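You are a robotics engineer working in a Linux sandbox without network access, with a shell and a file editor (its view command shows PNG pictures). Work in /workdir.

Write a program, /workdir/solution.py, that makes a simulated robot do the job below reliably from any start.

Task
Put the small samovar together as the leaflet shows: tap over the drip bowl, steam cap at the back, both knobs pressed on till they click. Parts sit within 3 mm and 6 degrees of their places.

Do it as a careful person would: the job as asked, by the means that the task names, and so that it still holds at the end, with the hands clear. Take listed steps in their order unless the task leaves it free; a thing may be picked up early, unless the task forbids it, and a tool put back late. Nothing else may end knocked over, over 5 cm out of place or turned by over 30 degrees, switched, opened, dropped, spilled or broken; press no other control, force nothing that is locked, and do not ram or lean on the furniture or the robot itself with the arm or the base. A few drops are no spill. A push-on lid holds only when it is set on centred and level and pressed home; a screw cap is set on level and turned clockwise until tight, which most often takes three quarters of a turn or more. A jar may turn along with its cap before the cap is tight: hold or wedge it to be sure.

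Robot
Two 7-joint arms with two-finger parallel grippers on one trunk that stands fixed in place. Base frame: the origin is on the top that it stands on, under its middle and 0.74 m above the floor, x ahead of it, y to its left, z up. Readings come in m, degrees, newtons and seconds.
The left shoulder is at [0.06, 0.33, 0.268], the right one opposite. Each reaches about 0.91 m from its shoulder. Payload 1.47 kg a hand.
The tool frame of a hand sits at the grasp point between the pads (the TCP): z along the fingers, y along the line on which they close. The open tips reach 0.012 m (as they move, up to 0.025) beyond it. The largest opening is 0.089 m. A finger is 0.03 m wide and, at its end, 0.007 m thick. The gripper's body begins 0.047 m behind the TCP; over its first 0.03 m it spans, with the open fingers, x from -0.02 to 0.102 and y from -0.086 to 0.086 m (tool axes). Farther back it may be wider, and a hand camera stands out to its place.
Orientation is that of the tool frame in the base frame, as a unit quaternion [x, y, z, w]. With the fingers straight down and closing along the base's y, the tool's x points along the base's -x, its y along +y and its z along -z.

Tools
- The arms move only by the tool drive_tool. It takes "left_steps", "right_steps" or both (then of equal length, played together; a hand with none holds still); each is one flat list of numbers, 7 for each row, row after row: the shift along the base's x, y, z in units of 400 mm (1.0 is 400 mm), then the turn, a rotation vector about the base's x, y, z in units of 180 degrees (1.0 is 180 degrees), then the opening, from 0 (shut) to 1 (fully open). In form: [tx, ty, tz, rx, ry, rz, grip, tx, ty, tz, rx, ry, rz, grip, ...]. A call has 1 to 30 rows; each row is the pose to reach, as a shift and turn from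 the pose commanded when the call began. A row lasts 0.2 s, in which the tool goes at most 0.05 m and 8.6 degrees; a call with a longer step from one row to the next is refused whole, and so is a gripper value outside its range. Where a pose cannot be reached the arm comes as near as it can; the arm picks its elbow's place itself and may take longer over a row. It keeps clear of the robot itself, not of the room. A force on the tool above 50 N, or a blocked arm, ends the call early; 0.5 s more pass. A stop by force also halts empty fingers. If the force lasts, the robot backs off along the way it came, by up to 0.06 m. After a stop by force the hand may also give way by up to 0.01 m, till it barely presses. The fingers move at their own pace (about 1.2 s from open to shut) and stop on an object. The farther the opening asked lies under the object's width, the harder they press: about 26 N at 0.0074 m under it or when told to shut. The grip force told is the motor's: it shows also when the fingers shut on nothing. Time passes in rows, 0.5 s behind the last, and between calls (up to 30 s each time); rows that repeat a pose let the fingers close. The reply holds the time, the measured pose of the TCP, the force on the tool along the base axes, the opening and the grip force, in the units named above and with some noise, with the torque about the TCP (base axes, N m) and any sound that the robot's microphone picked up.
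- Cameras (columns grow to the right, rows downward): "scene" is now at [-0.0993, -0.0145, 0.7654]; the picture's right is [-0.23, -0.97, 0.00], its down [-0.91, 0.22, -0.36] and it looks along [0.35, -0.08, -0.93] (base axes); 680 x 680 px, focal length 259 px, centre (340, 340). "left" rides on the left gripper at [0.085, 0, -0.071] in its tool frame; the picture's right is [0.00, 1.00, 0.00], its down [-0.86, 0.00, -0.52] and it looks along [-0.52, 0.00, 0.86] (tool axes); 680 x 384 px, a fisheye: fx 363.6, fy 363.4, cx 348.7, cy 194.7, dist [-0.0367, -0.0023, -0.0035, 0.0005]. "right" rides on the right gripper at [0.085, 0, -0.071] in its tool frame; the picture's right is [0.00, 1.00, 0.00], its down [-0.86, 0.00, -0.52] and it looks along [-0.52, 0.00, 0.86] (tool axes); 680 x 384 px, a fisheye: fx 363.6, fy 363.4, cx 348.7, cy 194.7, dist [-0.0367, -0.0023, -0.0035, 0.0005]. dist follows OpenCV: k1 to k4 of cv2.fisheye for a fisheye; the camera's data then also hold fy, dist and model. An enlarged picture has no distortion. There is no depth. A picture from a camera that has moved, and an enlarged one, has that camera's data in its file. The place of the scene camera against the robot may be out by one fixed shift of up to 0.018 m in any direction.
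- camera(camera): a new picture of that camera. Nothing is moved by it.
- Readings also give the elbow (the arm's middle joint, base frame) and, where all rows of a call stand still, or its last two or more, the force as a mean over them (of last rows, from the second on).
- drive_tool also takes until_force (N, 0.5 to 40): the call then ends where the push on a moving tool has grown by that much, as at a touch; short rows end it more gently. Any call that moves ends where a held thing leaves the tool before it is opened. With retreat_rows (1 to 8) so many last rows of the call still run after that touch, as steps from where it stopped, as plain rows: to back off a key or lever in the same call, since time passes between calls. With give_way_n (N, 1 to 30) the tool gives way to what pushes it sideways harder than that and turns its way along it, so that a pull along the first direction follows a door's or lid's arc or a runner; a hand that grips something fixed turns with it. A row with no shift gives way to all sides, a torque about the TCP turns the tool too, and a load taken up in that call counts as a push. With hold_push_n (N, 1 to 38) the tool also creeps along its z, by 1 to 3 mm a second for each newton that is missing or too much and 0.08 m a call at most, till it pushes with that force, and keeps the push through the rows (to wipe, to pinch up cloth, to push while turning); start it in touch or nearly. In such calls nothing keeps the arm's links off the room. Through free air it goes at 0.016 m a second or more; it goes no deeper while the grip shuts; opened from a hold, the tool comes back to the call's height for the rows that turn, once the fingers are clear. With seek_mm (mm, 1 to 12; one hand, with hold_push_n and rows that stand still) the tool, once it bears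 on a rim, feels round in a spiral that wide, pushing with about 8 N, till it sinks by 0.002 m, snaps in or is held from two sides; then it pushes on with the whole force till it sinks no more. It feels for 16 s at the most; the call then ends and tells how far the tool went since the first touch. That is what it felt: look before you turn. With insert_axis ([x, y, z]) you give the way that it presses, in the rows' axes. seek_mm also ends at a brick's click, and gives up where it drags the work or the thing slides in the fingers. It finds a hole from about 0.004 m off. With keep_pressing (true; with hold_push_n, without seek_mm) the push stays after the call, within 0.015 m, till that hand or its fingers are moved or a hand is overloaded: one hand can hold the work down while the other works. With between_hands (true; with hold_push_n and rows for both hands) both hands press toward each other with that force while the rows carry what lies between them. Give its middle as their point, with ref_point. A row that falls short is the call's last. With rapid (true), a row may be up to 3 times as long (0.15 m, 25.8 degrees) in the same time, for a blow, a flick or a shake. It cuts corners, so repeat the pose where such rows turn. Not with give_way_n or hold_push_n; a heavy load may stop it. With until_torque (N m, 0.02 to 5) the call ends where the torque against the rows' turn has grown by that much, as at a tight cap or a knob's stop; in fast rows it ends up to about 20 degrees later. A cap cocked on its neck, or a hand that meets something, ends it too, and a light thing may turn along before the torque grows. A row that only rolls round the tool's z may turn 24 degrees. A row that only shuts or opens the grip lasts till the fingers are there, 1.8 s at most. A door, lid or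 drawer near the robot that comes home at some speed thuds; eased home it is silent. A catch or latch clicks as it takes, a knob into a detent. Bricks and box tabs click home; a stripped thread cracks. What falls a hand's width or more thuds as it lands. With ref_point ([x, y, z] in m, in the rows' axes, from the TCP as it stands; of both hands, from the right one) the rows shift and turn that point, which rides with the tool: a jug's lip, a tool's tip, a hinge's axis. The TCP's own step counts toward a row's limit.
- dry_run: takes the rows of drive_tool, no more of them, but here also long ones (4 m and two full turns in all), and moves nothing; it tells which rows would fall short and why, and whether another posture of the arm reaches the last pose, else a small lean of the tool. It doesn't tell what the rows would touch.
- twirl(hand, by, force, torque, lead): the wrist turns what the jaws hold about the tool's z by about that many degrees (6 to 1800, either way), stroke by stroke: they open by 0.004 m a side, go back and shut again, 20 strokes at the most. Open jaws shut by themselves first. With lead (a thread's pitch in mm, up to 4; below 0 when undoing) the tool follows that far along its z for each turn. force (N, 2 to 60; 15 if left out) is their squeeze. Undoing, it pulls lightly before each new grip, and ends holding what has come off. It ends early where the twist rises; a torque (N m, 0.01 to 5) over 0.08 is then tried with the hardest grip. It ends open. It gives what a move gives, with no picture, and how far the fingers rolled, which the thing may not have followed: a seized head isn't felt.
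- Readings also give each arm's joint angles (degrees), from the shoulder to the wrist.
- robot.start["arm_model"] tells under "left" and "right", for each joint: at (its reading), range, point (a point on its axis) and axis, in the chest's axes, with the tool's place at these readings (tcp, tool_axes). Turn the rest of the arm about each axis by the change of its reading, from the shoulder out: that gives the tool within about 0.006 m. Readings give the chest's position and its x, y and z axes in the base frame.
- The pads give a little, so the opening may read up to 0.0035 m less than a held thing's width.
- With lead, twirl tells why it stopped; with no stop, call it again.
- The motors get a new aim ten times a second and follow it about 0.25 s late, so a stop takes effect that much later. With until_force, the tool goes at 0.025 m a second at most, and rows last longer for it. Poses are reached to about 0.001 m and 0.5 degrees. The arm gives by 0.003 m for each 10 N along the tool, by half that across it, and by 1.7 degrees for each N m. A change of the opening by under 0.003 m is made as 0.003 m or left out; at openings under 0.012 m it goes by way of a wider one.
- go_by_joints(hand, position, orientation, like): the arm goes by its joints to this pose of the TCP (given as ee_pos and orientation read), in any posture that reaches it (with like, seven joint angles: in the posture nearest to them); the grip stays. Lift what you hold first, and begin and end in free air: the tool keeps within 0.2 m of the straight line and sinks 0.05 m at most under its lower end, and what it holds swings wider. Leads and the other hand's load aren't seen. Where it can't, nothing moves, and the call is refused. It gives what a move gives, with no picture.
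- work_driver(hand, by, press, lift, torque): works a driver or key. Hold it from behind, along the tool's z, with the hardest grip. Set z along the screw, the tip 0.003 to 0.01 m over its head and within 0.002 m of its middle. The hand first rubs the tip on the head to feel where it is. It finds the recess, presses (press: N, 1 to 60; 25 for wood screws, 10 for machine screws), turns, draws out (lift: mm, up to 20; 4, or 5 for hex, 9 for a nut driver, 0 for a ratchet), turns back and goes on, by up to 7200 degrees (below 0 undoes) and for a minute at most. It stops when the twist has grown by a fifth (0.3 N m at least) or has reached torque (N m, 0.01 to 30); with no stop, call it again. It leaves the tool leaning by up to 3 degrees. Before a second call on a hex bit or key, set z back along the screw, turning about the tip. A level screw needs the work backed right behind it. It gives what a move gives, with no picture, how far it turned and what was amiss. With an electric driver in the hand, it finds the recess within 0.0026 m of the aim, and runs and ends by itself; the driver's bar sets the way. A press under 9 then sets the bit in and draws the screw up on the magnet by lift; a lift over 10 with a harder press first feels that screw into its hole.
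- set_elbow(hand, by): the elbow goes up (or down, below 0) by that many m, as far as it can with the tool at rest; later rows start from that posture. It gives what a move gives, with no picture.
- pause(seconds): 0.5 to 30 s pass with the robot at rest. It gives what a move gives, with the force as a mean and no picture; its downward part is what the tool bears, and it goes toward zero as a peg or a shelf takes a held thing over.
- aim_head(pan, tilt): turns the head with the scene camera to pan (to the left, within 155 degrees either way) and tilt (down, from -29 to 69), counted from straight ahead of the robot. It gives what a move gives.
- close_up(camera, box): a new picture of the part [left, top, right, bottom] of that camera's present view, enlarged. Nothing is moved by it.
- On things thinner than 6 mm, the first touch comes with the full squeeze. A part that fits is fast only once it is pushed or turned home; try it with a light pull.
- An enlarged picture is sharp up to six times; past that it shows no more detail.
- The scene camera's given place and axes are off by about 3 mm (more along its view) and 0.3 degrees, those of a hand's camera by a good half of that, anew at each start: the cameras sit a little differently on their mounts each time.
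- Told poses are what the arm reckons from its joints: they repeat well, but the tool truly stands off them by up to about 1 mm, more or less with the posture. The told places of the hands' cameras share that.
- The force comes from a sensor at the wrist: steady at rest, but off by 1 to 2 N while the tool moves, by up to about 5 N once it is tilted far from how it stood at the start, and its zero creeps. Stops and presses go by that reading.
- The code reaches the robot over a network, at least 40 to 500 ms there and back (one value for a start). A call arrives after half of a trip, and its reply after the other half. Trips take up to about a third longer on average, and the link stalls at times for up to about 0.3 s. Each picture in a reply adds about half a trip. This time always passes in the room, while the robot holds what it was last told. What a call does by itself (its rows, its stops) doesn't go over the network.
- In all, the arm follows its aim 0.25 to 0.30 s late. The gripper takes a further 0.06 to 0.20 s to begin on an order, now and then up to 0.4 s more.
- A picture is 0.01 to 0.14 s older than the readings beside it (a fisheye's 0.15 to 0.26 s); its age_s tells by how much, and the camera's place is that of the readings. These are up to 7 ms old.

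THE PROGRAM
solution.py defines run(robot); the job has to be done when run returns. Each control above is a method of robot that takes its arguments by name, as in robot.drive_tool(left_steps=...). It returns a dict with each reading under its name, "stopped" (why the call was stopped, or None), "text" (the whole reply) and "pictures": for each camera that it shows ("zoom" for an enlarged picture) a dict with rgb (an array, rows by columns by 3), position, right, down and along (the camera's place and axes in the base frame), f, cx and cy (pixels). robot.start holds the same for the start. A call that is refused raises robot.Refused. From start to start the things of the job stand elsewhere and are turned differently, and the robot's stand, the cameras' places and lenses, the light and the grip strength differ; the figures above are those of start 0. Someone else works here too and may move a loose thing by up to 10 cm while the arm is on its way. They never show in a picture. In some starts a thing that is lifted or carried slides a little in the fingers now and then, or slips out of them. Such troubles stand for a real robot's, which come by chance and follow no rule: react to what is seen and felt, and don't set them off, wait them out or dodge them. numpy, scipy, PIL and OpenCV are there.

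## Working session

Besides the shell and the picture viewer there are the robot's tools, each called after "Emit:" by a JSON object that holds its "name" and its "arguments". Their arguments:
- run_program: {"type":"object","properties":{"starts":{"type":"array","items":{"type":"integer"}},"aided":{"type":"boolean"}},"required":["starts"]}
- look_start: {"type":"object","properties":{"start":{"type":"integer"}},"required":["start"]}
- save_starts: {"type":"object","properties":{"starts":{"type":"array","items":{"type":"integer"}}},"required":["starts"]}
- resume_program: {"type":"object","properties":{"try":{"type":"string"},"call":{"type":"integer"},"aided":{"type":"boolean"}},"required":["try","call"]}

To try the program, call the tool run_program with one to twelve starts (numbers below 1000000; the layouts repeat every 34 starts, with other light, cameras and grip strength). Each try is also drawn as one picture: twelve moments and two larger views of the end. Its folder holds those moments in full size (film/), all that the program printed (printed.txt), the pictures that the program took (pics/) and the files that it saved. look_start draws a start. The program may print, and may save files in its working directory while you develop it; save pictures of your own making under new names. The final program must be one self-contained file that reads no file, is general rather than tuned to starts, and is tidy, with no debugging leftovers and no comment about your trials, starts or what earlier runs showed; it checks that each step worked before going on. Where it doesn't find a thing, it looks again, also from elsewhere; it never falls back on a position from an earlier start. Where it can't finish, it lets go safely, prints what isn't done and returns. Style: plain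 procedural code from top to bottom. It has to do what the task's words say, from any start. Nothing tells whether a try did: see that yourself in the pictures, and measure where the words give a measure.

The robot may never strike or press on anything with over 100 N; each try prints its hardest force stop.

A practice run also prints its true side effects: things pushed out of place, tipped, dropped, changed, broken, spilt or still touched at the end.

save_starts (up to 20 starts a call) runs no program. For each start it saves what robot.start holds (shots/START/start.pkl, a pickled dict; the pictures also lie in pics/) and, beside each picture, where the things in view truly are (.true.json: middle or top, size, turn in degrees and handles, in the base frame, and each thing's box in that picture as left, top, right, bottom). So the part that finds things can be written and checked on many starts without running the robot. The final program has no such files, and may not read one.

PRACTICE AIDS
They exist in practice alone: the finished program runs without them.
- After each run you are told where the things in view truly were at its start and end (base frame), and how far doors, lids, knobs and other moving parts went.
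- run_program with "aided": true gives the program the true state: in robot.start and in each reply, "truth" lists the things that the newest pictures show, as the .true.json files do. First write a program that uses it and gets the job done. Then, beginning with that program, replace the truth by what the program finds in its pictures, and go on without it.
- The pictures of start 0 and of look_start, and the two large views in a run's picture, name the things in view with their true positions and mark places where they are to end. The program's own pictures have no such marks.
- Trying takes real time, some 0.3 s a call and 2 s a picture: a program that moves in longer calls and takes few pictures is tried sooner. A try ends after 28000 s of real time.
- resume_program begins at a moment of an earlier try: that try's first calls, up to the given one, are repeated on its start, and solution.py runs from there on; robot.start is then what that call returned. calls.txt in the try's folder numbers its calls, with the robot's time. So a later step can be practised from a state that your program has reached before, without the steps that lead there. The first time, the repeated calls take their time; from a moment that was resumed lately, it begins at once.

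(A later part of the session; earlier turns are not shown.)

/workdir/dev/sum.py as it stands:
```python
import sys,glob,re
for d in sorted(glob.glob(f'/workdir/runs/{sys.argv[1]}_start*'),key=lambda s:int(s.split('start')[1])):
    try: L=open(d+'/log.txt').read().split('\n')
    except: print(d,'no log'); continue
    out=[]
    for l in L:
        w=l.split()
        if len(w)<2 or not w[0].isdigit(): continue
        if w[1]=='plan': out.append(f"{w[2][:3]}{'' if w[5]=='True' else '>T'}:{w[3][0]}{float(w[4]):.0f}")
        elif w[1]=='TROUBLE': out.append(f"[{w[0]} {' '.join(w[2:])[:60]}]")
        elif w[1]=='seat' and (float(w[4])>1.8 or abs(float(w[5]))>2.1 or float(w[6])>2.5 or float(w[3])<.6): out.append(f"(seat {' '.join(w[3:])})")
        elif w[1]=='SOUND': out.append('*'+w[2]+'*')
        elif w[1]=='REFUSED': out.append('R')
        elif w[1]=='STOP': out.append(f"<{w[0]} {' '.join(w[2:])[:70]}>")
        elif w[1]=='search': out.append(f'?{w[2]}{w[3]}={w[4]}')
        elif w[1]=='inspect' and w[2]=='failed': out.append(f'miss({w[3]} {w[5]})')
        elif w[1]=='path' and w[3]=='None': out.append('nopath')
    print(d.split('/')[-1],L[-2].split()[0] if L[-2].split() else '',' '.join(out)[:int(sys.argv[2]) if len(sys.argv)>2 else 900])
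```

Emit:
{"name": "run_program", "arguments": {"starts": [61,62,63,64,68,69,70,71,82,89]}}

```text
start 61: the program ran to its end; ended at 1158 s after 847 calls; force stops 0; side effects: none; picture: runs/041_start61/film.png
truly, at the start (base frame, m): samovar foot middle [0.36, -0.234, 0.03], turned 23.0 degrees; samovar tank middle [0.435, 0.181, 0.089], turned 160.0 degrees; drip bowl middle [0.239, 0.142, 0.024], turned -87.0 degrees; fire grate middle [0.21, 0.064, 0.026], turned -156.0 degrees; tap plug middle [0.44, -0.713, 0.007], turned -178.0 degrees; samovar cover middle [0.421, -0.447, 0.024], turned -90.0 degrees; steam cap middle [0.317, -0.596, 0.021], turned 130.0 degrees; samovar crown middle [0.233, -0.513, 0.029], turned -140.0 degrees; flue damper middle [0.49, -0.55, 0.029], turned 51.0 degrees; cover knob middle [0.326, -0.349, 0.01], turned 87.0 degrees; cover knob middle [0.411, -0.558, 0.018], turned -132.0 degrees; samovar tank board middle [0.343, 0.067, 0.011], turned -87.0 degrees; samovar leaflet middle [0.634, -0.248, 0.133], turned -90.0 degrees; samovar parts board middle [0.349, -0.54, 0.015], turned -88.0 degrees
truly, at the end (base frame, m): samovar foot middle [0.36, -0.234, 0.03], turned 23.0 degrees; samovar tank middle [0.358, -0.229, 0.128], turned 23.0 degrees; drip bowl middle [0.387, -0.296, 0.022], turned -125.0 degrees; tap plug middle [0.382, -0.284, 0.109], turned -157.0 degrees; samovar cover middle [0.349, -0.206, 0.168], turned 23.0 degrees; steam cap middle [0.332, -0.166, 0.177], turned -102.0 degrees; samovar crown middle [0.349, -0.206, 0.202], turned -101.0 degrees; flue damper middle [0.349, -0.206, 0.22], turned -46.0 degrees; cover knob middle [0.388, -0.189, 0.178], turned -36.0 degrees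; cover knob middle [0.309, -0.223, 0.178], turned -177.0 degrees
the samovar is put together

start 62: the program ran to its end; ended at 1121 s after 788 calls; force stops 0; side effects: none; picture: runs/041_start62/film.png
truly, at the start (base frame, m): samovar foot middle [0.3, 0.11, 0.03], turned 19.0 degrees; samovar tank middle [0.458, 0.432, 0.089], turned -103.0 degrees; drip bowl middle [0.23, 0.424, 0.024], turned 57.0 degrees; fire grate middle [0.208, 0.323, 0.026], turned 129.0 degrees; tap plug middle [0.263, -0.266, 0.036], turned -76.0 degrees; samovar cover middle [0.477, -0.203, 0.024], turned -97.0 degrees; steam cap middle [0.308, -0.27, 0.021], turned 150.0 degrees; samovar crown middle [0.29, -0.365, 0.027], turned -175.0 degrees; flue damper middle [0.527, -0.304, 0.024], turned -172.0 degrees; cover knob middle [0.387, -0.223, 0.018], turned -7.0 degrees; cover knob middle [0.347, -0.249, 0.019], turned -164.0 degrees; samovar parts board middle [0.36, -0.225, 0.015], turned -90.0 degrees; samovar leaflet middle [0.628, 0.085, 0.133], turned -90.0 degrees
truly, at the end (base frame, m): samovar foot middle [0.3, 0.11, 0.03], turned 19.0 degrees; samovar tank middle [0.298, 0.115, 0.128], turned 18.0 degrees; drip bowl middle [0.323, 0.046, 0.022], turned 62.0 degrees; tap plug middle [0.316, 0.058, 0.109], turned -163.0 degrees; samovar cover middle [0.291, 0.137, 0.168], turned 17.0 degrees; steam cap middle [0.278, 0.178, 0.177], turned 107.0 degrees; samovar crown middle [0.29, 0.138, 0.202], turned -82.0 degrees; flue damper middle [0.29, 0.138, 0.22], turned -152.0 degrees; cover knob middle [0.25, 0.124, 0.178], turned -154.0 degrees
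the samovar is put together

start 63: the program ran to its end; ended at 1248 s after 924 calls; force stops 0; side effects: none; picture: runs/041_start63/film.png
truly, at the start (base frame, m): samovar foot middle [0.27, -0.153, 0.03], turned -156.0 degrees; samovar tank middle [0.334, 0.142, 0.09], turned -97.0 degrees; drip bowl middle [0.164, 0.21, 0.024], turned -115.0 degrees; fire grate middle [0.173, 0.038, 0.026], turned 55.0 degrees; tap plug middle [0.472, -0.422, 0.027], turned 122.0 degrees; samovar cover middle [0.368, -0.357, 0.024], turned -3.0 degrees; steam cap middle [0.266, -0.506, 0.021], turned 34.0 degrees; samovar crown middle [0.214, -0.382, 0.029], turned -86.0 degrees; flue damper middle [0.41, -0.506, 0.029], turned 169.0 degrees; cover knob middle [0.335, -0.446, 0.019], turned 122.0 degrees; cover knob middle [0.221, -0.476, 0.019], turned 17.0 degrees; samovar leaflet middle [0.578, -0.165, 0.133], turned -90.0 degrees; samovar tank board middle [0.293, 0.147, 0.011], turned -97.0 degrees
truly, at the end (base frame, m): samovar foot middle [0.27, -0.153, 0.03], turned -156.0 degrees; samovar tank middle [0.273, -0.157, 0.128], turned -155.0 degrees; drip bowl middle [0.242, -0.092, 0.022], turned -136.0 degrees; tap plug middle [0.247, -0.103, 0.109], turned -155.0 degrees; samovar cover middle [0.284, -0.178, 0.168], turned -155.0 degrees; samovar crown middle [0.284, -0.179, 0.202], turned -87.0 degrees; flue damper middle [0.284, -0.179, 0.22], turned -92.0 degrees; cover knob middle [0.323, -0.16, 0.178], turned 144.0 degrees; cover knob middle [0.245, -0.196, 0.178], turned -104.0 degrees
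the crown may have been moved
the samovar is put together

start 64: the program ran to its end; ended at 1095 s after 841 calls; force stops 0; side effects: none; picture: runs/041_start64/film.png
truly, at the start (base frame, m): samovar foot middle [0.293, -0.151, 0.03], turned 145.0 degrees; samovar tank middle [0.32, 0.247, 0.089], turned -56.0 degrees; drip bowl middle [0.162, 0.168, 0.024], turned -82.0 degrees; fire grate middle [0.195, 0.026, 0.026], turned 168.0 degrees; tap plug middle [0.26, -0.566, 0.036], turned 157.0 degrees; samovar cover middle [0.368, -0.428, 0.024], turned -18.0 degrees; steam cap middle [0.186, -0.487, 0.021], turned 50.0 degrees; samovar crown middle [0.172, -0.375, 0.029], turned 71.0 degrees; flue damper middle [0.38, -0.544, 0.029], turned -94.0 degrees; cover knob middle [0.268, -0.378, 0.019], turned -64.0 degrees; cover knob middle [0.254, -0.462, 0.019], turned 81.0 degrees; samovar leaflet middle [0.578, -0.165, 0.133], turned -90.0 degrees; samovar tank board middle [0.311, 0.145, 0.011], turned -89.0 degrees; samovar parts board middle [0.31, -0.475, 0.015], turned -90.0 degrees
truly, at the end (base frame, m): samovar foot middle [0.293, -0.151, 0.03], turned 145.0 degrees; samovar tank middle [0.289, -0.155, 0.128], turned 146.0 degrees; drip bowl middle [0.331, -0.096, 0.022], turned -93.0 degrees; tap plug middle [0.323, -0.106, 0.109], turned -34.0 degrees; samovar cover middle [0.275, -0.175, 0.168], turned 145.0 degrees; steam cap middle [0.251, -0.211, 0.177], turned 165.0 degrees; samovar crown middle [0.276, -0.175, 0.202], turned 6.0 degrees; flue damper middle [0.275, -0.174, 0.22], turned -25.0 degrees; cover knob middle [0.24, -0.15, 0.178], turned 118.0 degrees
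the samovar is put together

start 68: the program ran to its end; ended at 1717 s after 1183 calls; force stops 0; side effects: none; picture: runs/041_start68/film.png
truly, at the start (base frame, m): samovar foot middle [0.243, -0.113, 0.03], turned 106.0 degrees; samovar tank middle [0.416, 0.191, 0.089], turned 27.0 degrees; drip bowl middle [0.156, 0.25, 0.024], turned 16.0 degrees; fire grate middle [0.144, 0.141, 0.024], turned -143.0 degrees; tap plug middle [0.352, -0.614, 0.027], turned 50.0 degrees; samovar cover middle [0.396, -0.395, 0.024], turned 18.0 degrees; steam cap middle [0.227, -0.571, 0.021], turned 135.0 degrees; samovar crown middle [0.202, -0.415, 0.029], turned -90.0 degrees; flue damper middle [0.166, -0.515, 0.029], turned 17.0 degrees; cover knob middle [0.222, -0.329, 0.013], turned 33.0 degrees; cover knob middle [0.269, -0.411, 0.019], turned 154.0 degrees; samovar leaflet middle [0.581, -0.151, 0.133], turned -89.0 degrees; samovar tank board middle [0.303, 0.145, 0.011], turned -91.0 degrees
truly, at the end (base frame, m): samovar foot middle [0.243, -0.113, 0.03], turned 106.0 degrees; samovar tank middle [0.238, -0.114, 0.128], turned 106.0 degrees; drip bowl middle [0.307, -0.093, 0.022], turned 2.0 degrees; tap plug middle [0.296, -0.098, 0.109], turned 107.0 degrees; samovar cover middle [0.215, -0.122, 0.168], turned 105.0 degrees; steam cap middle [0.174, -0.133, 0.177], turned -150.0 degrees; samovar crown middle [0.216, -0.121, 0.202], turned 106.0 degrees; flue damper middle [0.215, -0.12, 0.22], turned 62.0 degrees; cover knob middle [0.204, -0.08, 0.178], turned 44.0 degrees; cover knob middle [0.227, -0.163, 0.178], turned 24.0 degrees
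the plug slipped out
the plug slipped out
the knob may have been moved
the samovar is put together

start 69: the program ran to its end; ended at 1144 s after 764 calls; force stops 0; side effects: none; picture: runs/041_start69/film.png
truly, at the start (base frame, m): samovar foot middle [0.322, -0.208, 0.03], turned 132.0 degrees; samovar tank middle [0.462, 0.144, 0.089], turned -28.0 degrees; drip bowl middle [0.236, 0.219, 0.024], turned -89.0 degrees; fire grate middle [0.269, 0.132, 0.026], turned 35.0 degrees; tap plug middle [0.312, -0.609, 0.036], turned 69.0 degrees; samovar cover middle [0.435, -0.478, 0.024], turned -90.0 degrees; steam cap middle [0.263, -0.582, 0.021], turned 24.0 degrees; samovar crown middle [0.229, -0.43, 0.029], turned 146.0 degrees; flue damper middle [0.199, -0.599, 0.024], turned 119.0 degrees; cover knob middle [0.371, -0.385, 0.014], turned 67.0 degrees; cover knob middle [0.27, -0.536, 0.019], turned 56.0 degrees; samovar tank board middle [0.354, 0.119, 0.011], turned -95.0 degrees; samovar leaflet middle [0.629, -0.255, 0.133], turned -90.0 degrees
truly, at the end (base frame, m): samovar foot middle [0.322, -0.208, 0.03], turned 132.0 degrees; samovar tank middle [0.319, -0.212, 0.128], turned 133.0 degrees; drip bowl middle [0.372, -0.163, 0.022], turned -46.0 degrees; tap plug middle [0.363, -0.171, 0.109], turned -47.0 degrees; samovar cover middle [0.302, -0.229, 0.168], turned 133.0 degrees; steam cap middle [0.271, -0.258, 0.177], turned 81.0 degrees; samovar crown middle [0.301, -0.229, 0.202], turned -111.0 degrees; flue damper middle [0.301, -0.227, 0.22], turned -121.0 degrees; cover knob middle [0.272, -0.198, 0.178], turned 120.0 degrees; cover knob middle [0.331, -0.26, 0.178], turned -42.0 degrees
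the samovar is put together

start 70: the program ran to its end; ended at 1175 s after 798 calls; force stops 0; side effects: none; picture: runs/041_start70/film.png
truly, at the start (base frame, m): samovar foot middle [0.388, -0.169, 0.03], turned -177.0 degrees; samovar tank middle [0.382, 0.233, 0.089], turned 86.0 degrees; drip bowl middle [0.229, 0.203, 0.024], turned -125.0 degrees; fire grate middle [0.225, -0.024, 0.026], turned -143.0 degrees; tap plug middle [0.505, -0.642, 0.036], turned 101.0 degrees; samovar cover middle [0.419, -0.396, 0.022], turned 80.0 degrees; steam cap middle [0.227, -0.541, 0.021], turned -62.0 degrees; samovar crown middle [0.393, -0.521, 0.029], turned 48.0 degrees; flue damper middle [0.224, -0.614, 0.029], turned -57.0 degrees; cover knob middle [0.289, -0.455, 0.018], turned 79.0 degrees; cover knob middle [0.289, -0.527, 0.018], turned 55.0 degrees; samovar leaflet middle [0.628, -0.215, 0.133], turned -90.0 degrees; samovar tank board middle [0.34, 0.111, 0.011], turned -83.0 degrees
truly, at the end (base frame, m): samovar foot middle [0.388, -0.169, 0.03], turned -177.0 degrees; samovar tank middle [0.389, -0.174, 0.128], turned -177.0 degrees; drip bowl middle [0.386, -0.101, 0.022], turned -167.0 degrees; tap plug middle [0.386, -0.114, 0.109], turned -177.0 degrees; samovar cover middle [0.391, -0.197, 0.168], turned -177.0 degrees; steam cap middle [0.393, -0.24, 0.177], turned 16.0 degrees; samovar crown middle [0.391, -0.198, 0.202], turned 34.0 degrees; flue damper middle [0.391, -0.198, 0.22], turned -159.0 degrees; cover knob middle [0.348, -0.199, 0.178], turned 117.0 degrees; cover knob middle [0.434, -0.195, 0.178], turned -6.0 degrees
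the samovar is put together

start 71: the program ran to its end; ended at 1387 s after 1040 calls; force stops 0; side effects: none; picture: runs/041_start71/film.png
truly, at the start (base frame, m): samovar foot middle [0.338, -0.234, 0.03], turned -71.0 degrees; samovar tank middle [0.433, 0.179, 0.089], turned -170.0 degrees; drip bowl middle [0.247, 0.241, 0.021], turned -38.0 degrees; fire grate middle [0.258, 0.099, 0.026], turned 51.0 degrees; tap plug middle [0.256, -0.527, 0.036], turned 87.0 degrees; samovar cover middle [0.463, -0.511, 0.024], turned -159.0 degrees; steam cap middle [0.202, -0.534, 0.021], turned 124.0 degrees; samovar crown middle [0.207, -0.411, 0.026], turned 28.0 degrees; flue damper middle [0.305, -0.631, 0.029], turned -100.0 degrees; cover knob middle [0.322, -0.397, 0.013], turned 124.0 degrees; cover knob middle [0.216, -0.48, 0.018], turned 129.0 degrees; samovar tank board middle [0.355, 0.093, 0.011], turned -94.0 degrees; samovar leaflet middle [0.628, -0.215, 0.133], turned -90.0 degrees
truly, at the end (base frame, m): samovar foot middle [0.338, -0.234, 0.03], turned -71.0 degrees; samovar tank middle [0.342, -0.232, 0.128], turned -72.0 degrees; drip bowl middle [0.274, -0.257, 0.022], turned 71.0 degrees; fire grate middle [0.365, -0.225, 0.053], turned -163.0 degrees; tap plug middle [0.286, -0.25, 0.109], turned -73.0 degrees; samovar cover middle [0.366, -0.224, 0.168], turned -71.0 degrees; steam cap middle [0.408, -0.21, 0.177], turned 52.0 degrees; samovar crown middle [0.366, -0.224, 0.202], turned -54.0 degrees; flue damper middle [0.366, -0.225, 0.22], turned -58.0 degrees; cover knob middle [0.353, -0.184, 0.178], turned 73.0 degrees; cover knob middle [0.38, -0.265, 0.178], turned 99.0 degrees
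the grate slipped out
the crown slipped out
the damper slipped out
the samovar is put together

start 82: the program ran to its end; ended at 1548 s after 1075 calls; force stops 0; side effects: none; picture: runs/041_start82/film.png
truly, at the start (base frame, m): samovar foot middle [0.311, 0.175, 0.03], turned 164.0 degrees; samovar tank middle [0.416, 0.54, 0.089], turned 149.0 degrees; drip bowl middle [0.149, 0.477, 0.024], turned -91.0 degrees; fire grate middle [0.149, 0.56, 0.026], turned -88.0 degrees; tap plug middle [0.255, -0.295, 0.036], turned -113.0 degrees; samovar cover middle [0.443, -0.184, 0.024], turned -89.0 degrees; steam cap middle [0.238, -0.195, 0.021], turned -120.0 degrees; samovar crown middle [0.165, -0.048, 0.026], turned -151.0 degrees; flue damper middle [0.155, -0.241, 0.029], turned -59.0 degrees; cover knob middle [0.236, -0.059, 0.019], turned -166.0 degrees; cover knob middle [0.249, -0.115, 0.019], turned -71.0 degrees; samovar leaflet middle [0.576, 0.144, 0.133], turned -89.0 degrees; samovar parts board middle [0.299, -0.182, 0.015], turned -95.0 degrees; samovar tank board middle [0.296, 0.456, 0.011], turned -87.0 degrees
truly, at the end (base frame, m): samovar foot middle [0.311, 0.175, 0.03], turned 164.0 degrees; samovar tank middle [0.31, 0.169, 0.128], turned 164.0 degrees; drip bowl middle [0.331, 0.239, 0.022], turned -116.0 degrees; tap plug middle [0.327, 0.227, 0.109], turned -16.0 degrees; samovar cover middle [0.304, 0.146, 0.168], turned 165.0 degrees; steam cap middle [0.292, 0.104, 0.177], turned -31.0 degrees; samovar crown middle [0.304, 0.146, 0.202], turned 161.0 degrees; flue damper middle [0.304, 0.146, 0.22], turned -15.0 degrees; cover knob middle [0.262, 0.157, 0.178], turned -130.0 degrees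; cover knob middle [0.345, 0.134, 0.178], turned -131.0 degrees
the bowl slipped out
the bowl slipped out
the samovar is put together

start 89: the program ran to its end; ended at 1323 s after 959 calls; force stops 0; side effects: none; picture: runs/041_start89/film.png
truly, at the start (base frame, m): samovar foot middle [0.339, 0.1, 0.03], turned 104.0 degrees; samovar tank middle [0.36, 0.494, 0.089], turned 111.0 degrees; drip bowl middle [0.179, 0.461, 0.024], turned 90.0 degrees; fire grate middle [0.168, 0.318, 0.026], turned -153.0 degrees; tap plug middle [0.511, -0.251, 0.007], turned -95.0 degrees; samovar cover middle [0.38, -0.23, 0.024], turned -90.0 degrees; steam cap middle [0.191, -0.368, 0.021], turned -117.0 degrees; samovar crown middle [0.258, -0.175, 0.029], turned 79.0 degrees; flue damper middle [0.37, -0.372, 0.029], turned 167.0 degrees; cover knob middle [0.171, -0.125, 0.009], turned 69.0 degrees; cover knob middle [0.184, -0.308, 0.019], turned 3.0 degrees; samovar leaflet middle [0.573, 0.086, 0.133], turned -90.0 degrees; samovar parts board middle [0.31, -0.275, 0.015], turned -90.0 degrees
truly, at the end (base frame, m): samovar foot middle [0.339, 0.1, 0.03], turned 104.0 degrees; samovar tank middle [0.334, 0.098, 0.128], turned 104.0 degrees; drip bowl middle [0.405, 0.115, 0.022], turned -105.0 degrees; tap plug middle [0.392, 0.112, 0.109], turned -76.0 degrees; samovar cover middle [0.311, 0.092, 0.168], turned 104.0 degrees; steam cap middle [0.27, 0.082, 0.177], turned -58.0 degrees; samovar crown middle [0.311, 0.092, 0.202], turned -117.0 degrees; flue damper middle [0.311, 0.092, 0.22], turned 16.0 degrees; cover knob middle [0.301, 0.134, 0.178], turned -47.0 degrees; cover knob middle [0.322, 0.05, 0.178], turned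 115.0 degrees
the samovar is put together
```

```bash
cd /workdir && cp solution.py dev/good_041.py && python dev/sum.py 041 900
```

```text
041_start61 1150 gra:r0 bow:r0 tan:l1 plu>T:r9 plu>T:r12 plu:r3 cov:r0 cap:r1 kno>T:r12 kno:r0 *snap* kno>T:r7 kno:r1 *snap* cro:r1 dam:r0
041_start62 1111 gra:l3 bow:l2 tan:l0 plu:r3 cov:r0 cap:r1 kno>T:l11 kno:l0 *snap* kno>T:l6 kno:r0 *snap* cro:r1 dam:r1
041_start63 1237 gra:r1 bow:r2 tan:l0 (seat 0.90 0.87 -2.21 0.07 0.72) plu>T:r1 plu:l4 cov:r1 cap:r1 kno>T:r8 ?crown0=0.77 [691 the crown may have been moved] kno>T:r8 kno:r3 *snap* kno>T:r10 kno:r1 *snap* cro:r1 dam:r0
041_start64 1088 gra:r1 bow:r1 tan:l0 plu>T:r1 plu:l4 cov:r1 cap:r2 kno>T:r10 kno:r0 *snap* kno>T:r7 kno:r0 *snap* cro:r3 miss(damper 0) ?damper0=0.87 dam:r0
041_start68 1708 gra:r2 bow:r3 tan:l0 plu>T:r2 [405 the plug slipped out] plu>T:r6 [440 the plug slipped out] miss(plug 0) ?plug0=0.84 plu>T:r10 plu>T:r11 plu:l3 cov:r0 cap:r1 kno>T:r13 kno>T:r5 kno:l1 ?knob0=0.84 [1106 the knob may have been moved] kno:l1 *snap* kno>T:r8 kno>T:l5 kno:l1 *snap* cro:r3 dam:r1
041_start69 1136 gra:r1 bow:l2 tan:l1 plu>T:r1 plu:l4 cov:r1 cap:r1 kno:r3 *snap* kno>T:r8 kno:r0 *snap* cro:r2 dam:r1
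041_start70 1167 gra:r0 bow:r1 tan:l1 plu>T:r1 plu:l3 cov:r1 cap:r1 kno>T:r9 kno:r0 *snap* kno>T:r9 kno:r0 *snap* cro:r0 dam:r1
041_start71 1381 gra:r0 [139 the grate slipped out] gra:r0 bow:l2 tan:r1 plu:r4 cov:r0 cap:r1 kno>T:r9 kno:r1 *snap* kno>T:r10 kno>T:r5 kno:r1 *snap* cro:r3 [995 the crown slipped out] miss(crown 0) ?crown0=0.78 cro:r3 dam:r0 *thud* [1148 the damper slipped out] miss(damper 0) ?damper0=0.86 dam>T:r8 dam:r0
041_start82 1541 gra:l1 bow:l2 [238 the bowl slipped out] bow>T:l4 [300 the bowl slipped out] miss(bowl 0) ?bowl0=0.85 bow>T:r15 bow:l3 tan:l0 plu>T:l3 plu:l3 cov:r1 cap:l1 kno>T:l10 kno:r1 *snap* kno>T:r8 kno:r0 *snap* cro:r1 dam:l3
041_start89 1313 gra>T:l5 gra:l0 bow:l2 tan:l0 plu>T:r11 plu>T:l13 plu:l3 cov:r1 cap>T:r4 cap:r1 kno>T:l12 kno>T:r6 kno:r1 *snap* kno>T:r7 kno:r0 *snap* cro:l1 dam:r1
```

View /workdir/runs/041_start71/film.png

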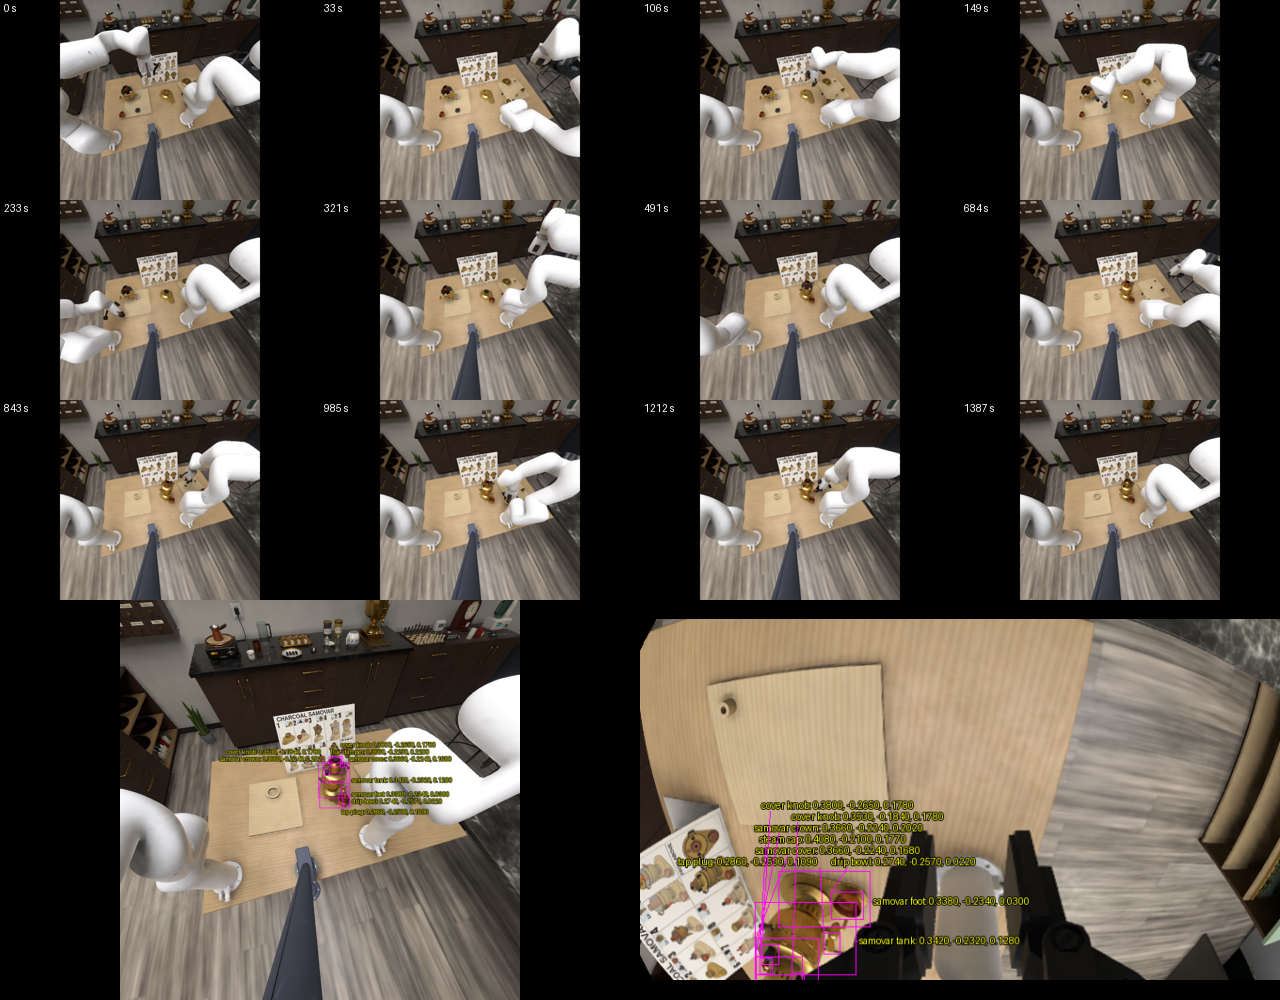

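```bash
cd /workdir && cat src/a_geom.py src/b_shapes.py src/c_parts.py src/d_fit.py
```

```text
"""Puts the small samovar together as its leaflet shows.

Every part has a measured shape model. The models are fitted to the pictures of the hand
cameras, grasps and arm paths are planned against them, and each part is set in by touch.
Lengths are in metres and angles in degrees unless a name says otherwise. A pose is a 4 x 4
matrix. A part's own z is its axis, with z = 0 at its underside; the tap points along its -y.
"""
import numpy as np
import cv2
from scipy.spatial import ConvexHull, cKDTree
from scipy.spatial.transform import Rotation

MM = 0.001
UP = np.array([0.0, 0.0, 1.0])
HANDS = ('left', 'right')
RNG = np.random.default_rng(1)


# ---------------------------------------------------------------- geometry

def unit(v):
    v = np.asarray(v, float)
    return v / (np.linalg.norm(v, axis=-1, keepdims=True) + 1e-12)


def norm(v):
    return np.linalg.norm(v, axis=-1)


def rot(vector):
    """Rotation matrices of rotation vectors in radians."""
    return Rotation.from_rotvec(np.asarray(vector, float)).as_matrix()


def rotvec(matrix):
    return Rotation.from_matrix(matrix).as_rotvec()


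def about(axis, degrees):
    return rot(np.radians(np.asarray(degrees, float))[..., None] * np.asarray(axis, float))


def pose(place=(0, 0, 0), turn=np.eye(3)):
    place, turn = np.asarray(place, float), np.asarray(turn, float)
    out = np.zeros(np.broadcast_shapes(place.shape[:-1], turn.shape[:-2]) + (4, 4))
    out[..., :3, :3], out[..., :3, 3], out[..., 3, 3] = turn, place, 1
    return out


def inv(p):
    return np.linalg.inv(p)


def carry(p, points):
    """Points (n, 3) taken into the frame or frames p."""
    return np.asarray(points, float) @ np.swapaxes(p[..., :3, :3], -1, -2) + p[..., None, :3, 3]


def spot(p, point):
    return p[..., :3, :3] @ np.asarray(point, float) + p[..., :3, 3]


def shifted(p, by):
    return pose(p[..., :3, 3] + by, p[..., :3, :3])


def angle(a, b):
    return np.degrees(np.arccos(np.clip(np.sum(unit(a) * unit(b), -1), -1, 1)))


def turn_between(a, b):
    return np.degrees(norm(rotvec(a[..., :3, :3] @ np.swapaxes(b[..., :3, :3], -1, -2))))


def swing(a, b):
    """The smallest rotation that takes direction a to direction b."""
    a, b = unit(a), unit(b)
    return rot(unit(np.cross(a, b + [1e-7, 2e-7, 0])) * np.radians(angle(a, b))[..., None])


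def heading(p):
    return np.degrees(np.arctan2(p[1, 0] - p[0, 1], p[0, 0] + p[1, 1]))


def wrap(degrees, period=360):
    return (degrees + period / 2) % period - period / 2


def sphere_points(count):
    i = np.arange(count) + 0.5
    z, a = 1 - 2 * i / count, i * np.pi * (3 - 5 ** 0.5)
    return np.stack([np.sqrt(1 - z * z) * np.cos(a), np.sqrt(1 - z * z) * np.sin(a), z], 1)


def grid(*ranges):
    return np.stack(np.meshgrid(*ranges, indexing='ij'), -1).reshape(-1, len(ranges))
# ---------------------------------------------------------------- shapes (given in mm)

BRASS, COPPER, BLACK, OTHER, BOARD, PAPER = range(6)


def lathe(stuff, profile, at=(0, 0, 0), axis=UP):
    """A turned piece; its (radius, height) outline runs out along the bottom and then up.

    stuff is given once, or for each stretch of the outline.
    """
    return dict(stuff=np.broadcast_to(stuff, len(profile) - 1), profile=np.array(profile) * MM,
                frame=pose(np.array(at) * MM, swing(UP, axis)))


def rod(stuff, a, b, radius):
    d = np.subtract(b, a)
    return lathe(stuff, [(0, 0), (radius, 0), (radius, norm(d)), (0, norm(d))], a, d)


def block(stuff, corners):
    """A convex piece."""
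    return dict(stuff=stuff, corners=np.array(corners, float) * MM)


def box(stuff, xs, ys, zs):
    return block(stuff, grid(xs, ys, zs))


def disc_points(radius, y, heights):
    return [(radius * np.cos(a), y + radius * np.sin(a), z) for z in heights
            for a in np.linspace(0, 2 * np.pi, 36, endpoint=False)]


def plate(half, round_off, top, length, ys):
    """Corners of a finger's plate, which ends top short of the tip."""
    return [(s * x, y, -z) for s in (-1, 1) for y in ys
            for x, z in ((half, length), (half, top + round_off), (half - round_off, top))]


def lathe_edges(piece, step):
    """Rows of point, tangent and the two face normals along a turned piece's rims."""
    profile, frame = piece['profile'], piece['frame']
    side = unit(np.diff(profile, axis=0))[:, ::-1] * [1, -1]
    closed = np.allclose(profile[0], profile[-1])
    rows = []
    for i in range(0 if closed else 1, len(profile) - 1):
        r, z = profile[i]
        a = np.linspace(0, 2 * np.pi, max(16, int(2 * np.pi * r / step)), endpoint=False)
        out = np.stack([np.cos(a), np.sin(a), 0 * a], 1)
        normals = [out * n[0] + UP * n[1] for n in (side[i - 1], side[i])]
        rows.append(np.stack([out * r + UP * z, np.cross(UP, out)] + normals, 1))
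    rows = np.concatenate(rows) @ frame[:3, :3].T
    rows[:, 0] += frame[:3, 3]
    return rows


def block_edges(hull, step):
    rows = []
    for i, near in enumerate(hull.neighbors):
        for j in near[near > i]:
            normals = hull.equations[[i, j], :3]
            if angle(*normals) > 1:
                a, b = hull.points[np.intersect1d(hull.simplices[i], hull.simplices[j])]
                count = max(1, round(norm(b - a) / step))
                rows += [[a + (b - a) * (k + 0.5) / count, unit(b - a), *normals]
                         for k in range(count)]
    return np.array(rows)


def piece_skin(piece, step):
    """Points that cover a piece's surface about one step apart."""
    points = []
    if 'profile' in piece:
        for p, q in zip(piece['profile'], piece['profile'][1:]):
            for r, z in np.linspace(p, q, int(norm(q - p) / step) + 2):
                a = np.linspace(0, 2 * np.pi, int(2 * np.pi * r / step) + 2)[1:]
                points.append(np.stack([r * np.cos(a), r * np.sin(a), z + 0 * a], 1))
        return carry(piece['frame'], np.concatenate(points))
    for a, b, c in piece['corners'][ConvexHull(piece['corners']).simplices]:
        w = grid(*[np.linspace(0, 1, int(norm(d) / step * 1.5) + 2) for d in (b - a, c - a)])
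        points.append(a + w[w.sum(1) < 1.001] @ [b - a, c - a])
    return np.concatenate(points)


def make_shape(pieces, step=1.0, skin_step=2.5):
    """Everything that fitting and planning need of a thing made of pieces."""
    cones, blocks, edges = [], [], []
    for piece in pieces:
        if 'profile' in piece:
            frame, profile = piece['frame'], piece['profile']
            for (r0, z0), (r1, z1), stuff in zip(profile, profile[1:], piece['stuff']):
                rise = z1 - z0 if abs(z1 - z0) > 2e-5 else 2e-5
                cones.append([*spot(frame, [0, 0, z0]), *frame[:3, 2], r0, r1 - r0, rise, stuff])
            edges.append(lathe_edges(piece, step * MM))
        else:
            hull = ConvexHull(piece['corners'])
            blocks.append((np.unique(hull.equations.round(7), axis=0), piece['stuff']))
            edges.append(block_edges(hull, step * MM))
    skin = np.concatenate([piece_skin(piece, skin_step * MM) for piece in pieces])
    skin = skin[np.unique(np.round(skin / (0.6 * skin_step * MM)), axis=0, return_index=True)[1]]
    middle = np.array([0, 0, (skin[:, 2].min() + skin[:, 2].max()) / 2])
    radius = norm(skin - middle).max()
    cells = np.unique(np.floor((skin - middle) / (radius / 3.5)), axis=0, return_inverse=True)[1].ravel()
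    groups = [skin[cells == k] for k in range(cells.max() + 1)]
    balls = np.array([[*g.mean(0), norm(g - g.mean(0)).max()] for g in groups])
    return dict(pieces=pieces, cones=np.array(cones).reshape(-1, 10), blocks=blocks,
                edges=np.concatenate(edges), step=step * MM, skin=skin, middle=middle,
                hull=skin[ConvexHull(skin).vertices], radius=radius, balls=balls)


def cast(shape, start, way):
    """How far rays go till they meet a shape (inf if never), and what stuff they meet."""
    start, way = np.broadcast_arrays(start, way)
    far, stuff = np.full(len(start), np.inf), np.full(len(start), OTHER)
    cones = shape['cones']
    if len(cones):
        base, axis, (r0, flare, rise) = cones[:, :3], cones[:, 3:6], cones[:, 6:9].T
        z, dz = start @ axis.T - np.sum(base * axis, 1), way @ axis.T
        pp = np.sum(start ** 2, 1)[:, None] - 2 * start @ base.T + np.sum(base ** 2, 1)
        pw = np.sum(start * way, 1)[:, None] - way @ base.T
        r, dr = r0 + flare / rise * z, flare / rise * dz
        a, b, c = 1 - dz * dz - dr * dr + 1e-12, pw - z * dz - r * dr, pp - z * z - r * r
        root = b * b - a * c
        for sign in (-1, 1):
            t = (sign * np.sqrt(np.abs(root)) - b) / a
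            share = (z + t * dz) / rise
            t = np.where((root > 0) & (t > 0) & (share >= 0) & (share <= 1), t, np.inf)
            stuff = np.where(t.min(1) < far, cones[t.argmin(1), 9].astype(int), stuff)
            far = np.minimum(far, t.min(1))
    for planes, kind in shape['blocks']:
        slope = way @ planes[:, :3].T + 1e-12
        t = -(start @ planes[:, :3].T + planes[:, 3]) / slope
        enter = np.maximum(np.where(slope < 0, t, -np.inf).max(1), 0)
        hit = (enter < np.where(slope > 0, t, np.inf).min(1)) & (enter < far)
        far, stuff = np.where(hit, enter, far), np.where(hit, kind, stuff)
    return far, stuff


def outline(shape, eye):
    """Points and tangents of the edges of a shape that show from the eye, in its own frame."""
    point, tangent, n1, n2 = shape['edges'].transpose(1, 0, 2)
    face1, face2 = (np.sum(n * (eye - point), 1) > 0 for n in (n1, n2))
    keep = (face1 != face2) | (face1 & (np.sum(n1 * n2, 1) < 0.75))
    rows = [np.stack([point, tangent, unit(n1 + n2)], 1)[keep]]
    for *frame, r0, flare, rise, _ in shape['cones']:
        base, axis = np.array(frame[:3]), np.array(frame[3:])
        height = (eye - base) @ axis
        out = eye - base - height * axis
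        cos = (r0 + flare / rise * height) / (norm(out) + 1e-9)
        if abs(cos) < 1 and rise > 0.3 * shape['step']:
            count = max(1, round(np.hypot(flare, rise) / shape['step']))
            share = (np.arange(count)[:, None] + 0.5) / count
            for sign in (-1, 1):
                way = unit(out) * cos + sign * np.cross(axis, unit(out)) * np.sqrt(1 - cos * cos)
                line = way * flare + axis * rise
                rows.append(np.stack(np.broadcast_arrays(
                    base + way * r0 + share * line, unit(line), unit(way * rise - axis * flare)), 1))
    point, tangent, normal = np.concatenate(rows).transpose(1, 0, 2)
    free = np.isinf(cast(shape, point + 0.15 * MM * normal, unit(eye - point))[0])
    return point[free], tangent[free]
TAP, BOWL_AT, STUD = 84, 96, 43
KEYED = {'foot': 360, 'tank': 360, 'cover': 360, 'plug': 180}
PIECES = {
    'foot': [
        block(BRASS, disc_points(70.6, 0, (1.6, 7.6)) + disc_points(32.6, -BOWL_AT, (1.6, 7.6))),
        lathe(BRASS, [(51, 7.6), (49.8, 7.6), (49.8, 11.6), (31.2, 18.3), (31.2, 52.5), (33, 60),
                      (26.9, 60), (26.9, 34.3), (0, 34.3)]),
        lathe(BRASS, [(23, 7.6), (21.4, 7.6), (21.4, 11), (18.6, 11), (18.6, 7.6), (17, 7.6)],
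              (0, -BOWL_AT, 0))],
    'grate': [
        lathe(BLACK, [(0, 0), (24.7, 0), (24.7, 4.85), (3.9, 4.85), (3.9, 20), (7.4, 21.85),
                      (7.4, 31.6), (6.85, 33.5), (0, 33.5)])],
    'bowl': [
        lathe(COPPER, [(0, 0), (17.7, 0), (17.5, 7), (25.6, 15.2), (27.8, 29.2), (26.6, 30.2),
                       (24, 17), (15.4, 3.5), (0, 3.5)])],
    'tank': [
        lathe([BRASS] * 9 + [OTHER] * 3 + [COPPER] * 3,
              [(17, 0), (24.5, 0), (26, 1.5), (26, 11), (36, 11), (52.3, 31.2), (57.9, 55), (58.1, 83),
               (55, 112), (50.75, 112), (53, 65), (49, 32.2), (19.45, 32.2), (19.45, 160),
               (17.5, 160), (17, 0)]),
        lathe(BRASS, [(0, 23), (3.9, 23), (9.1, 32), (10, 54.1), (6.05, 54.1), (6.05, 33), (0, 33)],
              (0, -TAP, 0)),
        rod(BRASS, (0, -56, 38.2), (0, -75, 38.2), 5),
        rod(BRASS, (0, -93, 37), (0, -101, 34.5), 3.35),
        rod(BRASS, (0, -101, 34.5), (0, -101.9, 16.3), 3.35)]
    + [rod(OTHER, (s * 75.95, -14, 97.1), (s * 75.95, 14, 97.1), 5.55) for s in (-1, 1)]
    + [rod(BRASS, (s * a, y, p), (s * b, y, q), 2.2) for s in (-1, 1) for y in (-16, 16)
       for a, p, b, q in ((57, 81, 73.4, 86), (73.4, 86, 75.5, 100))],
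    'plug': [
        lathe(BRASS, [(0, 0), (3.8, 0), (4.9, 1.5), (4.9, 20.5), (7.9, 20.5), (7.9, 23.45), (4, 26),
                      (0, 26)]),
        block(BRASS, [(s * x, y, z) for s in (-1, 1) for y in (-2.27, 2.27)
                      for x, z in ((3.8, 24.7), (13.4, 37.6), (9.9, 47.9), (0, 54))])],
    'cover': [
        lathe(BRASS, [(21.1, 0), (48.5, 0), (50, 1.5), (50, 6.2), (56.9, 6.2), (56.9, 9.25),
                      (29.7, 9.25), (27, 13), (27, 28.3), (21.1, 28.3), (21.1, 0)]),
        lathe(COPPER, [(4.9, 9), (4.9, 20), (3.75, 21.25), (0, 21.25)], (0, STUD, 0))]
    + [lathe(BRASS, [(2.95, 9), (2.95, 19.2), (1.9, 20.25), (0, 20.25)], (s * STUD, 0, 0))
       for s in (-1, 1)],
    'cap': [
        lathe(COPPER, [(0, 12), (5.3, 12), (5.3, 1), (6.25, 0), (8.9, 0), (8.9, 15.6), (2.9, 20),
                       (3.5, 22.7), (3, 23.7), (0, 23.7)])],
    'knob': [
        lathe(BLACK, [(0, 11), (3.2, 11), (3.2, 0.8), (4, 0), (6.95, 0), (7.4, 9.9), (9.55, 13.55),
                      (9, 22.4), (5, 24.8), (0, 25)])],
    'crown': [
        lathe(BRASS, [(20.8, 0), (26, 0), (24.7, 13.2), (26.5, 30.2), (29.55, 39.8), (26.95, 39.8),
                      (23.45, 28), (21.7, 12.8), (20.8, 12.8), (20.8, 0)])],
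    'damper': [
        lathe([COPPER] * 7 + [BLACK] * 5,
              [(0, 0), (14.5, 0), (15.6, 1), (15.6, 8.1), (19.85, 8.1), (19.85, 10.1), (3.95, 15.1),
               (3.95, 23.7), (5.3, 23.7), (8.85, 26.9), (8.85, 37.85), (7.15, 39.9), (0, 39.9)])],
    'tank board': [
        box(BOARD, (-130, 130), (-150, 150), (0, 9)),
        lathe(BOARD, [(35, 9), (35, 22), (28, 22), (28, 9)], (0, 65, 0))],
    'parts board': [
        box(BOARD, (-130, 130), (-150, 150), (0, 9)),
        lathe(BOARD, [(13, 9), (13, 30), (6, 30), (6, 9)], (90, 100, 0))],
    'leaflet': [
        block(PAPER, [(x, y + d, z) for x in (-210, 210) for d in (0, 4)
                      for y, z in ((-96.5, 0), (52, 265))]),
        box(PAPER, (-210, 210), (-94, 96.5), (0, 3))],
    'finger': [
        block(OTHER, plate(14.6, 1.9, 1.1, 38, (0, 1.8))),
        block(OTHER, plate(15.95, 2.15, 0.5, 40, (1.8, 6.9))),
        box(OTHER, (-8.1, 8.1), (6.9, 13.7), (-40, -11.9))],
}
EDGE_STEP = {'foot': 3.0, 'tank': 2.5, 'cover': 2.0, 'bowl': 1.5, 'crown': 1.5, 'grate': 1.2,
             'tank board': 4.0, 'parts board': 4.0, 'leaflet': 7.0}
SHAPES = {kind: make_shape(pieces, EDGE_STEP.get(kind, 0.8), 7.0 if kind == 'leaflet' else 2.5)
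          for kind, pieces in PIECES.items()}
# ---------------------------------------------------------------- pictures and edge fitting

def make_view(picture, mend=np.eye(4), hides=(), balls=np.zeros((0, 4))):
    """A picture with its camera's pose, moved by mend, and the things and balls in its way."""
    axes = Rotation.from_matrix(np.array([picture[k] for k in ('right', 'down', 'along')]).T)
    view = dict(picture, camera=mend @ pose(picture['position'], axes.as_matrix()))
    view['image'] = cv2.GaussianBlur(picture['rgb'].astype(np.float32), (0, 0), 0.9)
    view.update(hides=list(hides), balls=balls)
    return view


def project(view, points):
    p = (np.asarray(points, float) - view['camera'][:3, 3]) @ view['camera'][:3, :3]
    if view.get('model') == 'fisheye':
        r = np.hypot(p[..., 0], p[..., 1]) + 1e-12
        t = np.minimum(np.arctan2(r, p[..., 2]), 1.5)
        scale = t * np.polyval([*view['dist'][::-1], 1], t * t) / r
    else:
        scale = 1 / np.maximum(p[..., 2], 1e-3)
    focal = np.array([view['f'], view.get('fy', view['f'])])
    return p[..., :2] * scale[..., None] * focal + [view['cx'] - 0.5, view['cy'] - 0.5]


def rays(view, pixels):
    focal = np.array([view['f'], view.get('fy', view['f'])])
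    p = (np.asarray(pixels, float) - [view['cx'] - 0.5, view['cy'] - 0.5]) / focal
    r = t = norm(p)[..., None] + 1e-12
    if view.get('model') == 'fisheye':
        for _ in range(6):
            t = r / np.polyval([*view['dist'][::-1], 1], t * t)
    else:
        t = np.arctan(r)
    return np.concatenate([p / r * np.sin(t), np.cos(t)], -1) @ view['camera'][:3, :3].T


def inside(view, pixels, margin=2):
    size = np.array(view['rgb'].shape[1::-1])
    return np.all((pixels >= margin) & (pixels <= size - 1 - margin), -1)


def sample(image, pixels):
    pixels = np.asarray(pixels, np.float32)
    return cv2.remap(image, pixels[..., 0], pixels[..., 1], cv2.INTER_LINEAR,
                     borderMode=cv2.BORDER_REPLICATE)


def hidden(points, eye, things):
    """Which points lie behind one of the things, given as (shape, pose), seen from the eye."""
    out = np.zeros(len(points), bool)
    for shape, p in things:
        local, local_eye = carry(inv(p), points), spot(inv(p), eye)
        way = unit(local - local_eye)
        near = np.flatnonzero(norm(np.cross(shape['middle'] - local_eye, way)) < shape['radius'])
        if len(near):
            out[near] |= cast(shape, local_eye, way[near])[0] < norm(local[near] - local_eye) - MM
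    return out


def unseen(view, points, things=()):
    """Which points the robot or one of the things hides in a view."""
    eye, balls = view['camera'][:3, 3], view['balls']
    along = unit(points - eye) @ (balls[:, :3] - eye).T
    behind = (norm(balls[:, :3] - eye) ** 2 - along ** 2 < balls[:, 3] ** 2) & (along > 0)
    behind &= along < norm(points - eye)[:, None]
    return behind.any(1) | hidden(points, eye, view['hides'] + list(things))


def edge_matches(view, things, pivot, reach, hides):
    """For the edges of things: how they move with a change of pose, and the picture's edges near."""
    eye, rows = view['camera'][:3, 3], []
    for k, (shape, p) in enumerate(things):
        point, tangent = outline(shape, spot(inv(p), eye))
        point, tangent = carry(p, point), tangent @ p[:3, :3].T
        blocked = unseen(view, point, list(hides) + things[:k] + things[k + 1:])
        rows.append(np.stack([point, tangent], 1)[~blocked])
    point, tangent = np.concatenate(rows).transpose(1, 0, 2)
    pixel = project(view, point)
    keep = inside(view, pixel) & (norm(np.cross(tangent, unit(point - eye))) > 0.25)
    if keep.sum() < 8:
        return None
    point, tangent, pixel = point[keep], tangent[keep], pixel[keep]
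    slope = np.stack([project(view, point + d * 1e-5) - pixel for d in np.eye(3)], 2) / 1e-5
    along = unit(np.einsum('nij,nj->ni', slope, tangent))
    across = along[:, ::-1] * [1, -1]
    gain = np.einsum('ni,nij->nj', across, slope)
    per_metre = np.median(norm(gain))
    half = int(max(6, reach * per_metre + 2))
    line = pixel[:, None] + np.arange(-half, half + 1)[:, None] * across[:, None]
    strip = sum(sample(view['image'], line + d * along[:, None]) for d in (-2, 0, 2)) / 3
    change = norm(strip[:, 2:] - strip[:, :-2])
    left, mid, right = change[:, :-2], change[:, 1:-1], change[:, 2:]
    peak = mid / (strip[:, 2:-2].mean(2) + 16) * ((mid > left) & (mid >= right))
    peak *= inside(view, line[:, 2:-2], 1)
    where = np.arange(2 - half, half - 1) + np.clip(
        0.5 * (right - left) / (np.abs(2 * mid - left - right) + 1e-9), -0.5, 0.5)
    best = np.argsort(-peak, 1)[:, :5]
    peak, where = np.take_along_axis(peak, best, 1), np.take_along_axis(where, best, 1)
    weight = peak ** 3 / (peak ** 3 + 0.07 ** 3) * (0.7 + 0.3 * np.minimum(peak / 0.4, 1))
    way = gain / per_metre
    return (np.hstack([way, np.cross(point - pivot, way)]), where / per_metre, weight,
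            np.full(len(way), max(0.8 / per_metre, 0.12 * MM)))


def fit(things, views, reach, spread, hides=(), pivot=None, rounds=3, starts=12):
    """Moves things, given as (shape, pose), as one body till their edges lie on the pictures'.

    reach is how far an edge may be off. spread (6) is how far the body may be off along and
    about the base's axes, or rows of such ways. Returns the move and the share of the edges
    that were found.
    """
    shape, first = things[0]
    pivot = spot(first, shape['middle']) if pivot is None else pivot
    ways = np.diag(spread) if np.ndim(spread) == 1 else np.asarray(spread)
    ways = ways * [1, 1, 1, np.pi / 180, np.pi / 180, np.pi / 180]
    total, move, found = np.zeros(len(ways)), np.eye(4), 0.0
    for _ in range(rounds):
        now = [(s, move @ p) for s, p in things]
        matches = [edge_matches(v, now, spot(move, pivot), reach, hides) for v in views]
        if not any(matches):
            return move, 0.0
        slope, offset, weight, blur = map(np.concatenate, zip(*filter(None, matches)))
        slope = slope @ ways.T
        pairs = (slope[:, :, None] * slope[:, None]).reshape(len(slope), -1)
        steps = RNG.normal(size=(starts, len(ways))) * np.linspace(0, 1, starts)[:, None] ** 0.5
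        steps *= np.minimum(1.5, 0.4 * reach / np.sqrt(np.mean(slope ** 2, 0) + 1e-14))
        for width in reach * np.geomspace(0.35, 0.08, 10):
            sigma = np.maximum(width, blur)
            miss = offset - (steps @ slope.T)[..., None]
            w = weight * np.exp(-0.5 * (miss / sigma[:, None]) ** 2)
            trust = 0.15 / (w.sum(2) + 0.25) / sigma ** 2
            lhs = ((trust * w.sum(2)) @ pairs).reshape(starts, len(ways), -1) + np.eye(len(ways))
            rhs = (trust * np.sum(w * miss, 2)) @ slope - total - steps
            steps = steps + 1.4 * np.linalg.solve(lhs, rhs[..., None])[..., 0]
        miss = (offset - (steps @ slope.T)[..., None]) / np.maximum(2 * blur, width)[:, None]
        hits = np.minimum((weight * np.exp(-0.5 * miss ** 2)).max(2) / 0.7, 1)
        best = np.argmax(0.3 * hits.sum(1) - 0.5 * norm(total + steps) ** 2)
        total, found = total + steps[best], hits[best].mean()
        twist = total @ ways
        move = pose(pivot + twist[:3], rot(twist[3:])) @ pose(-pivot)
        reach = max(0.5 * reach, 0.8 * MM)
    return move, found
```

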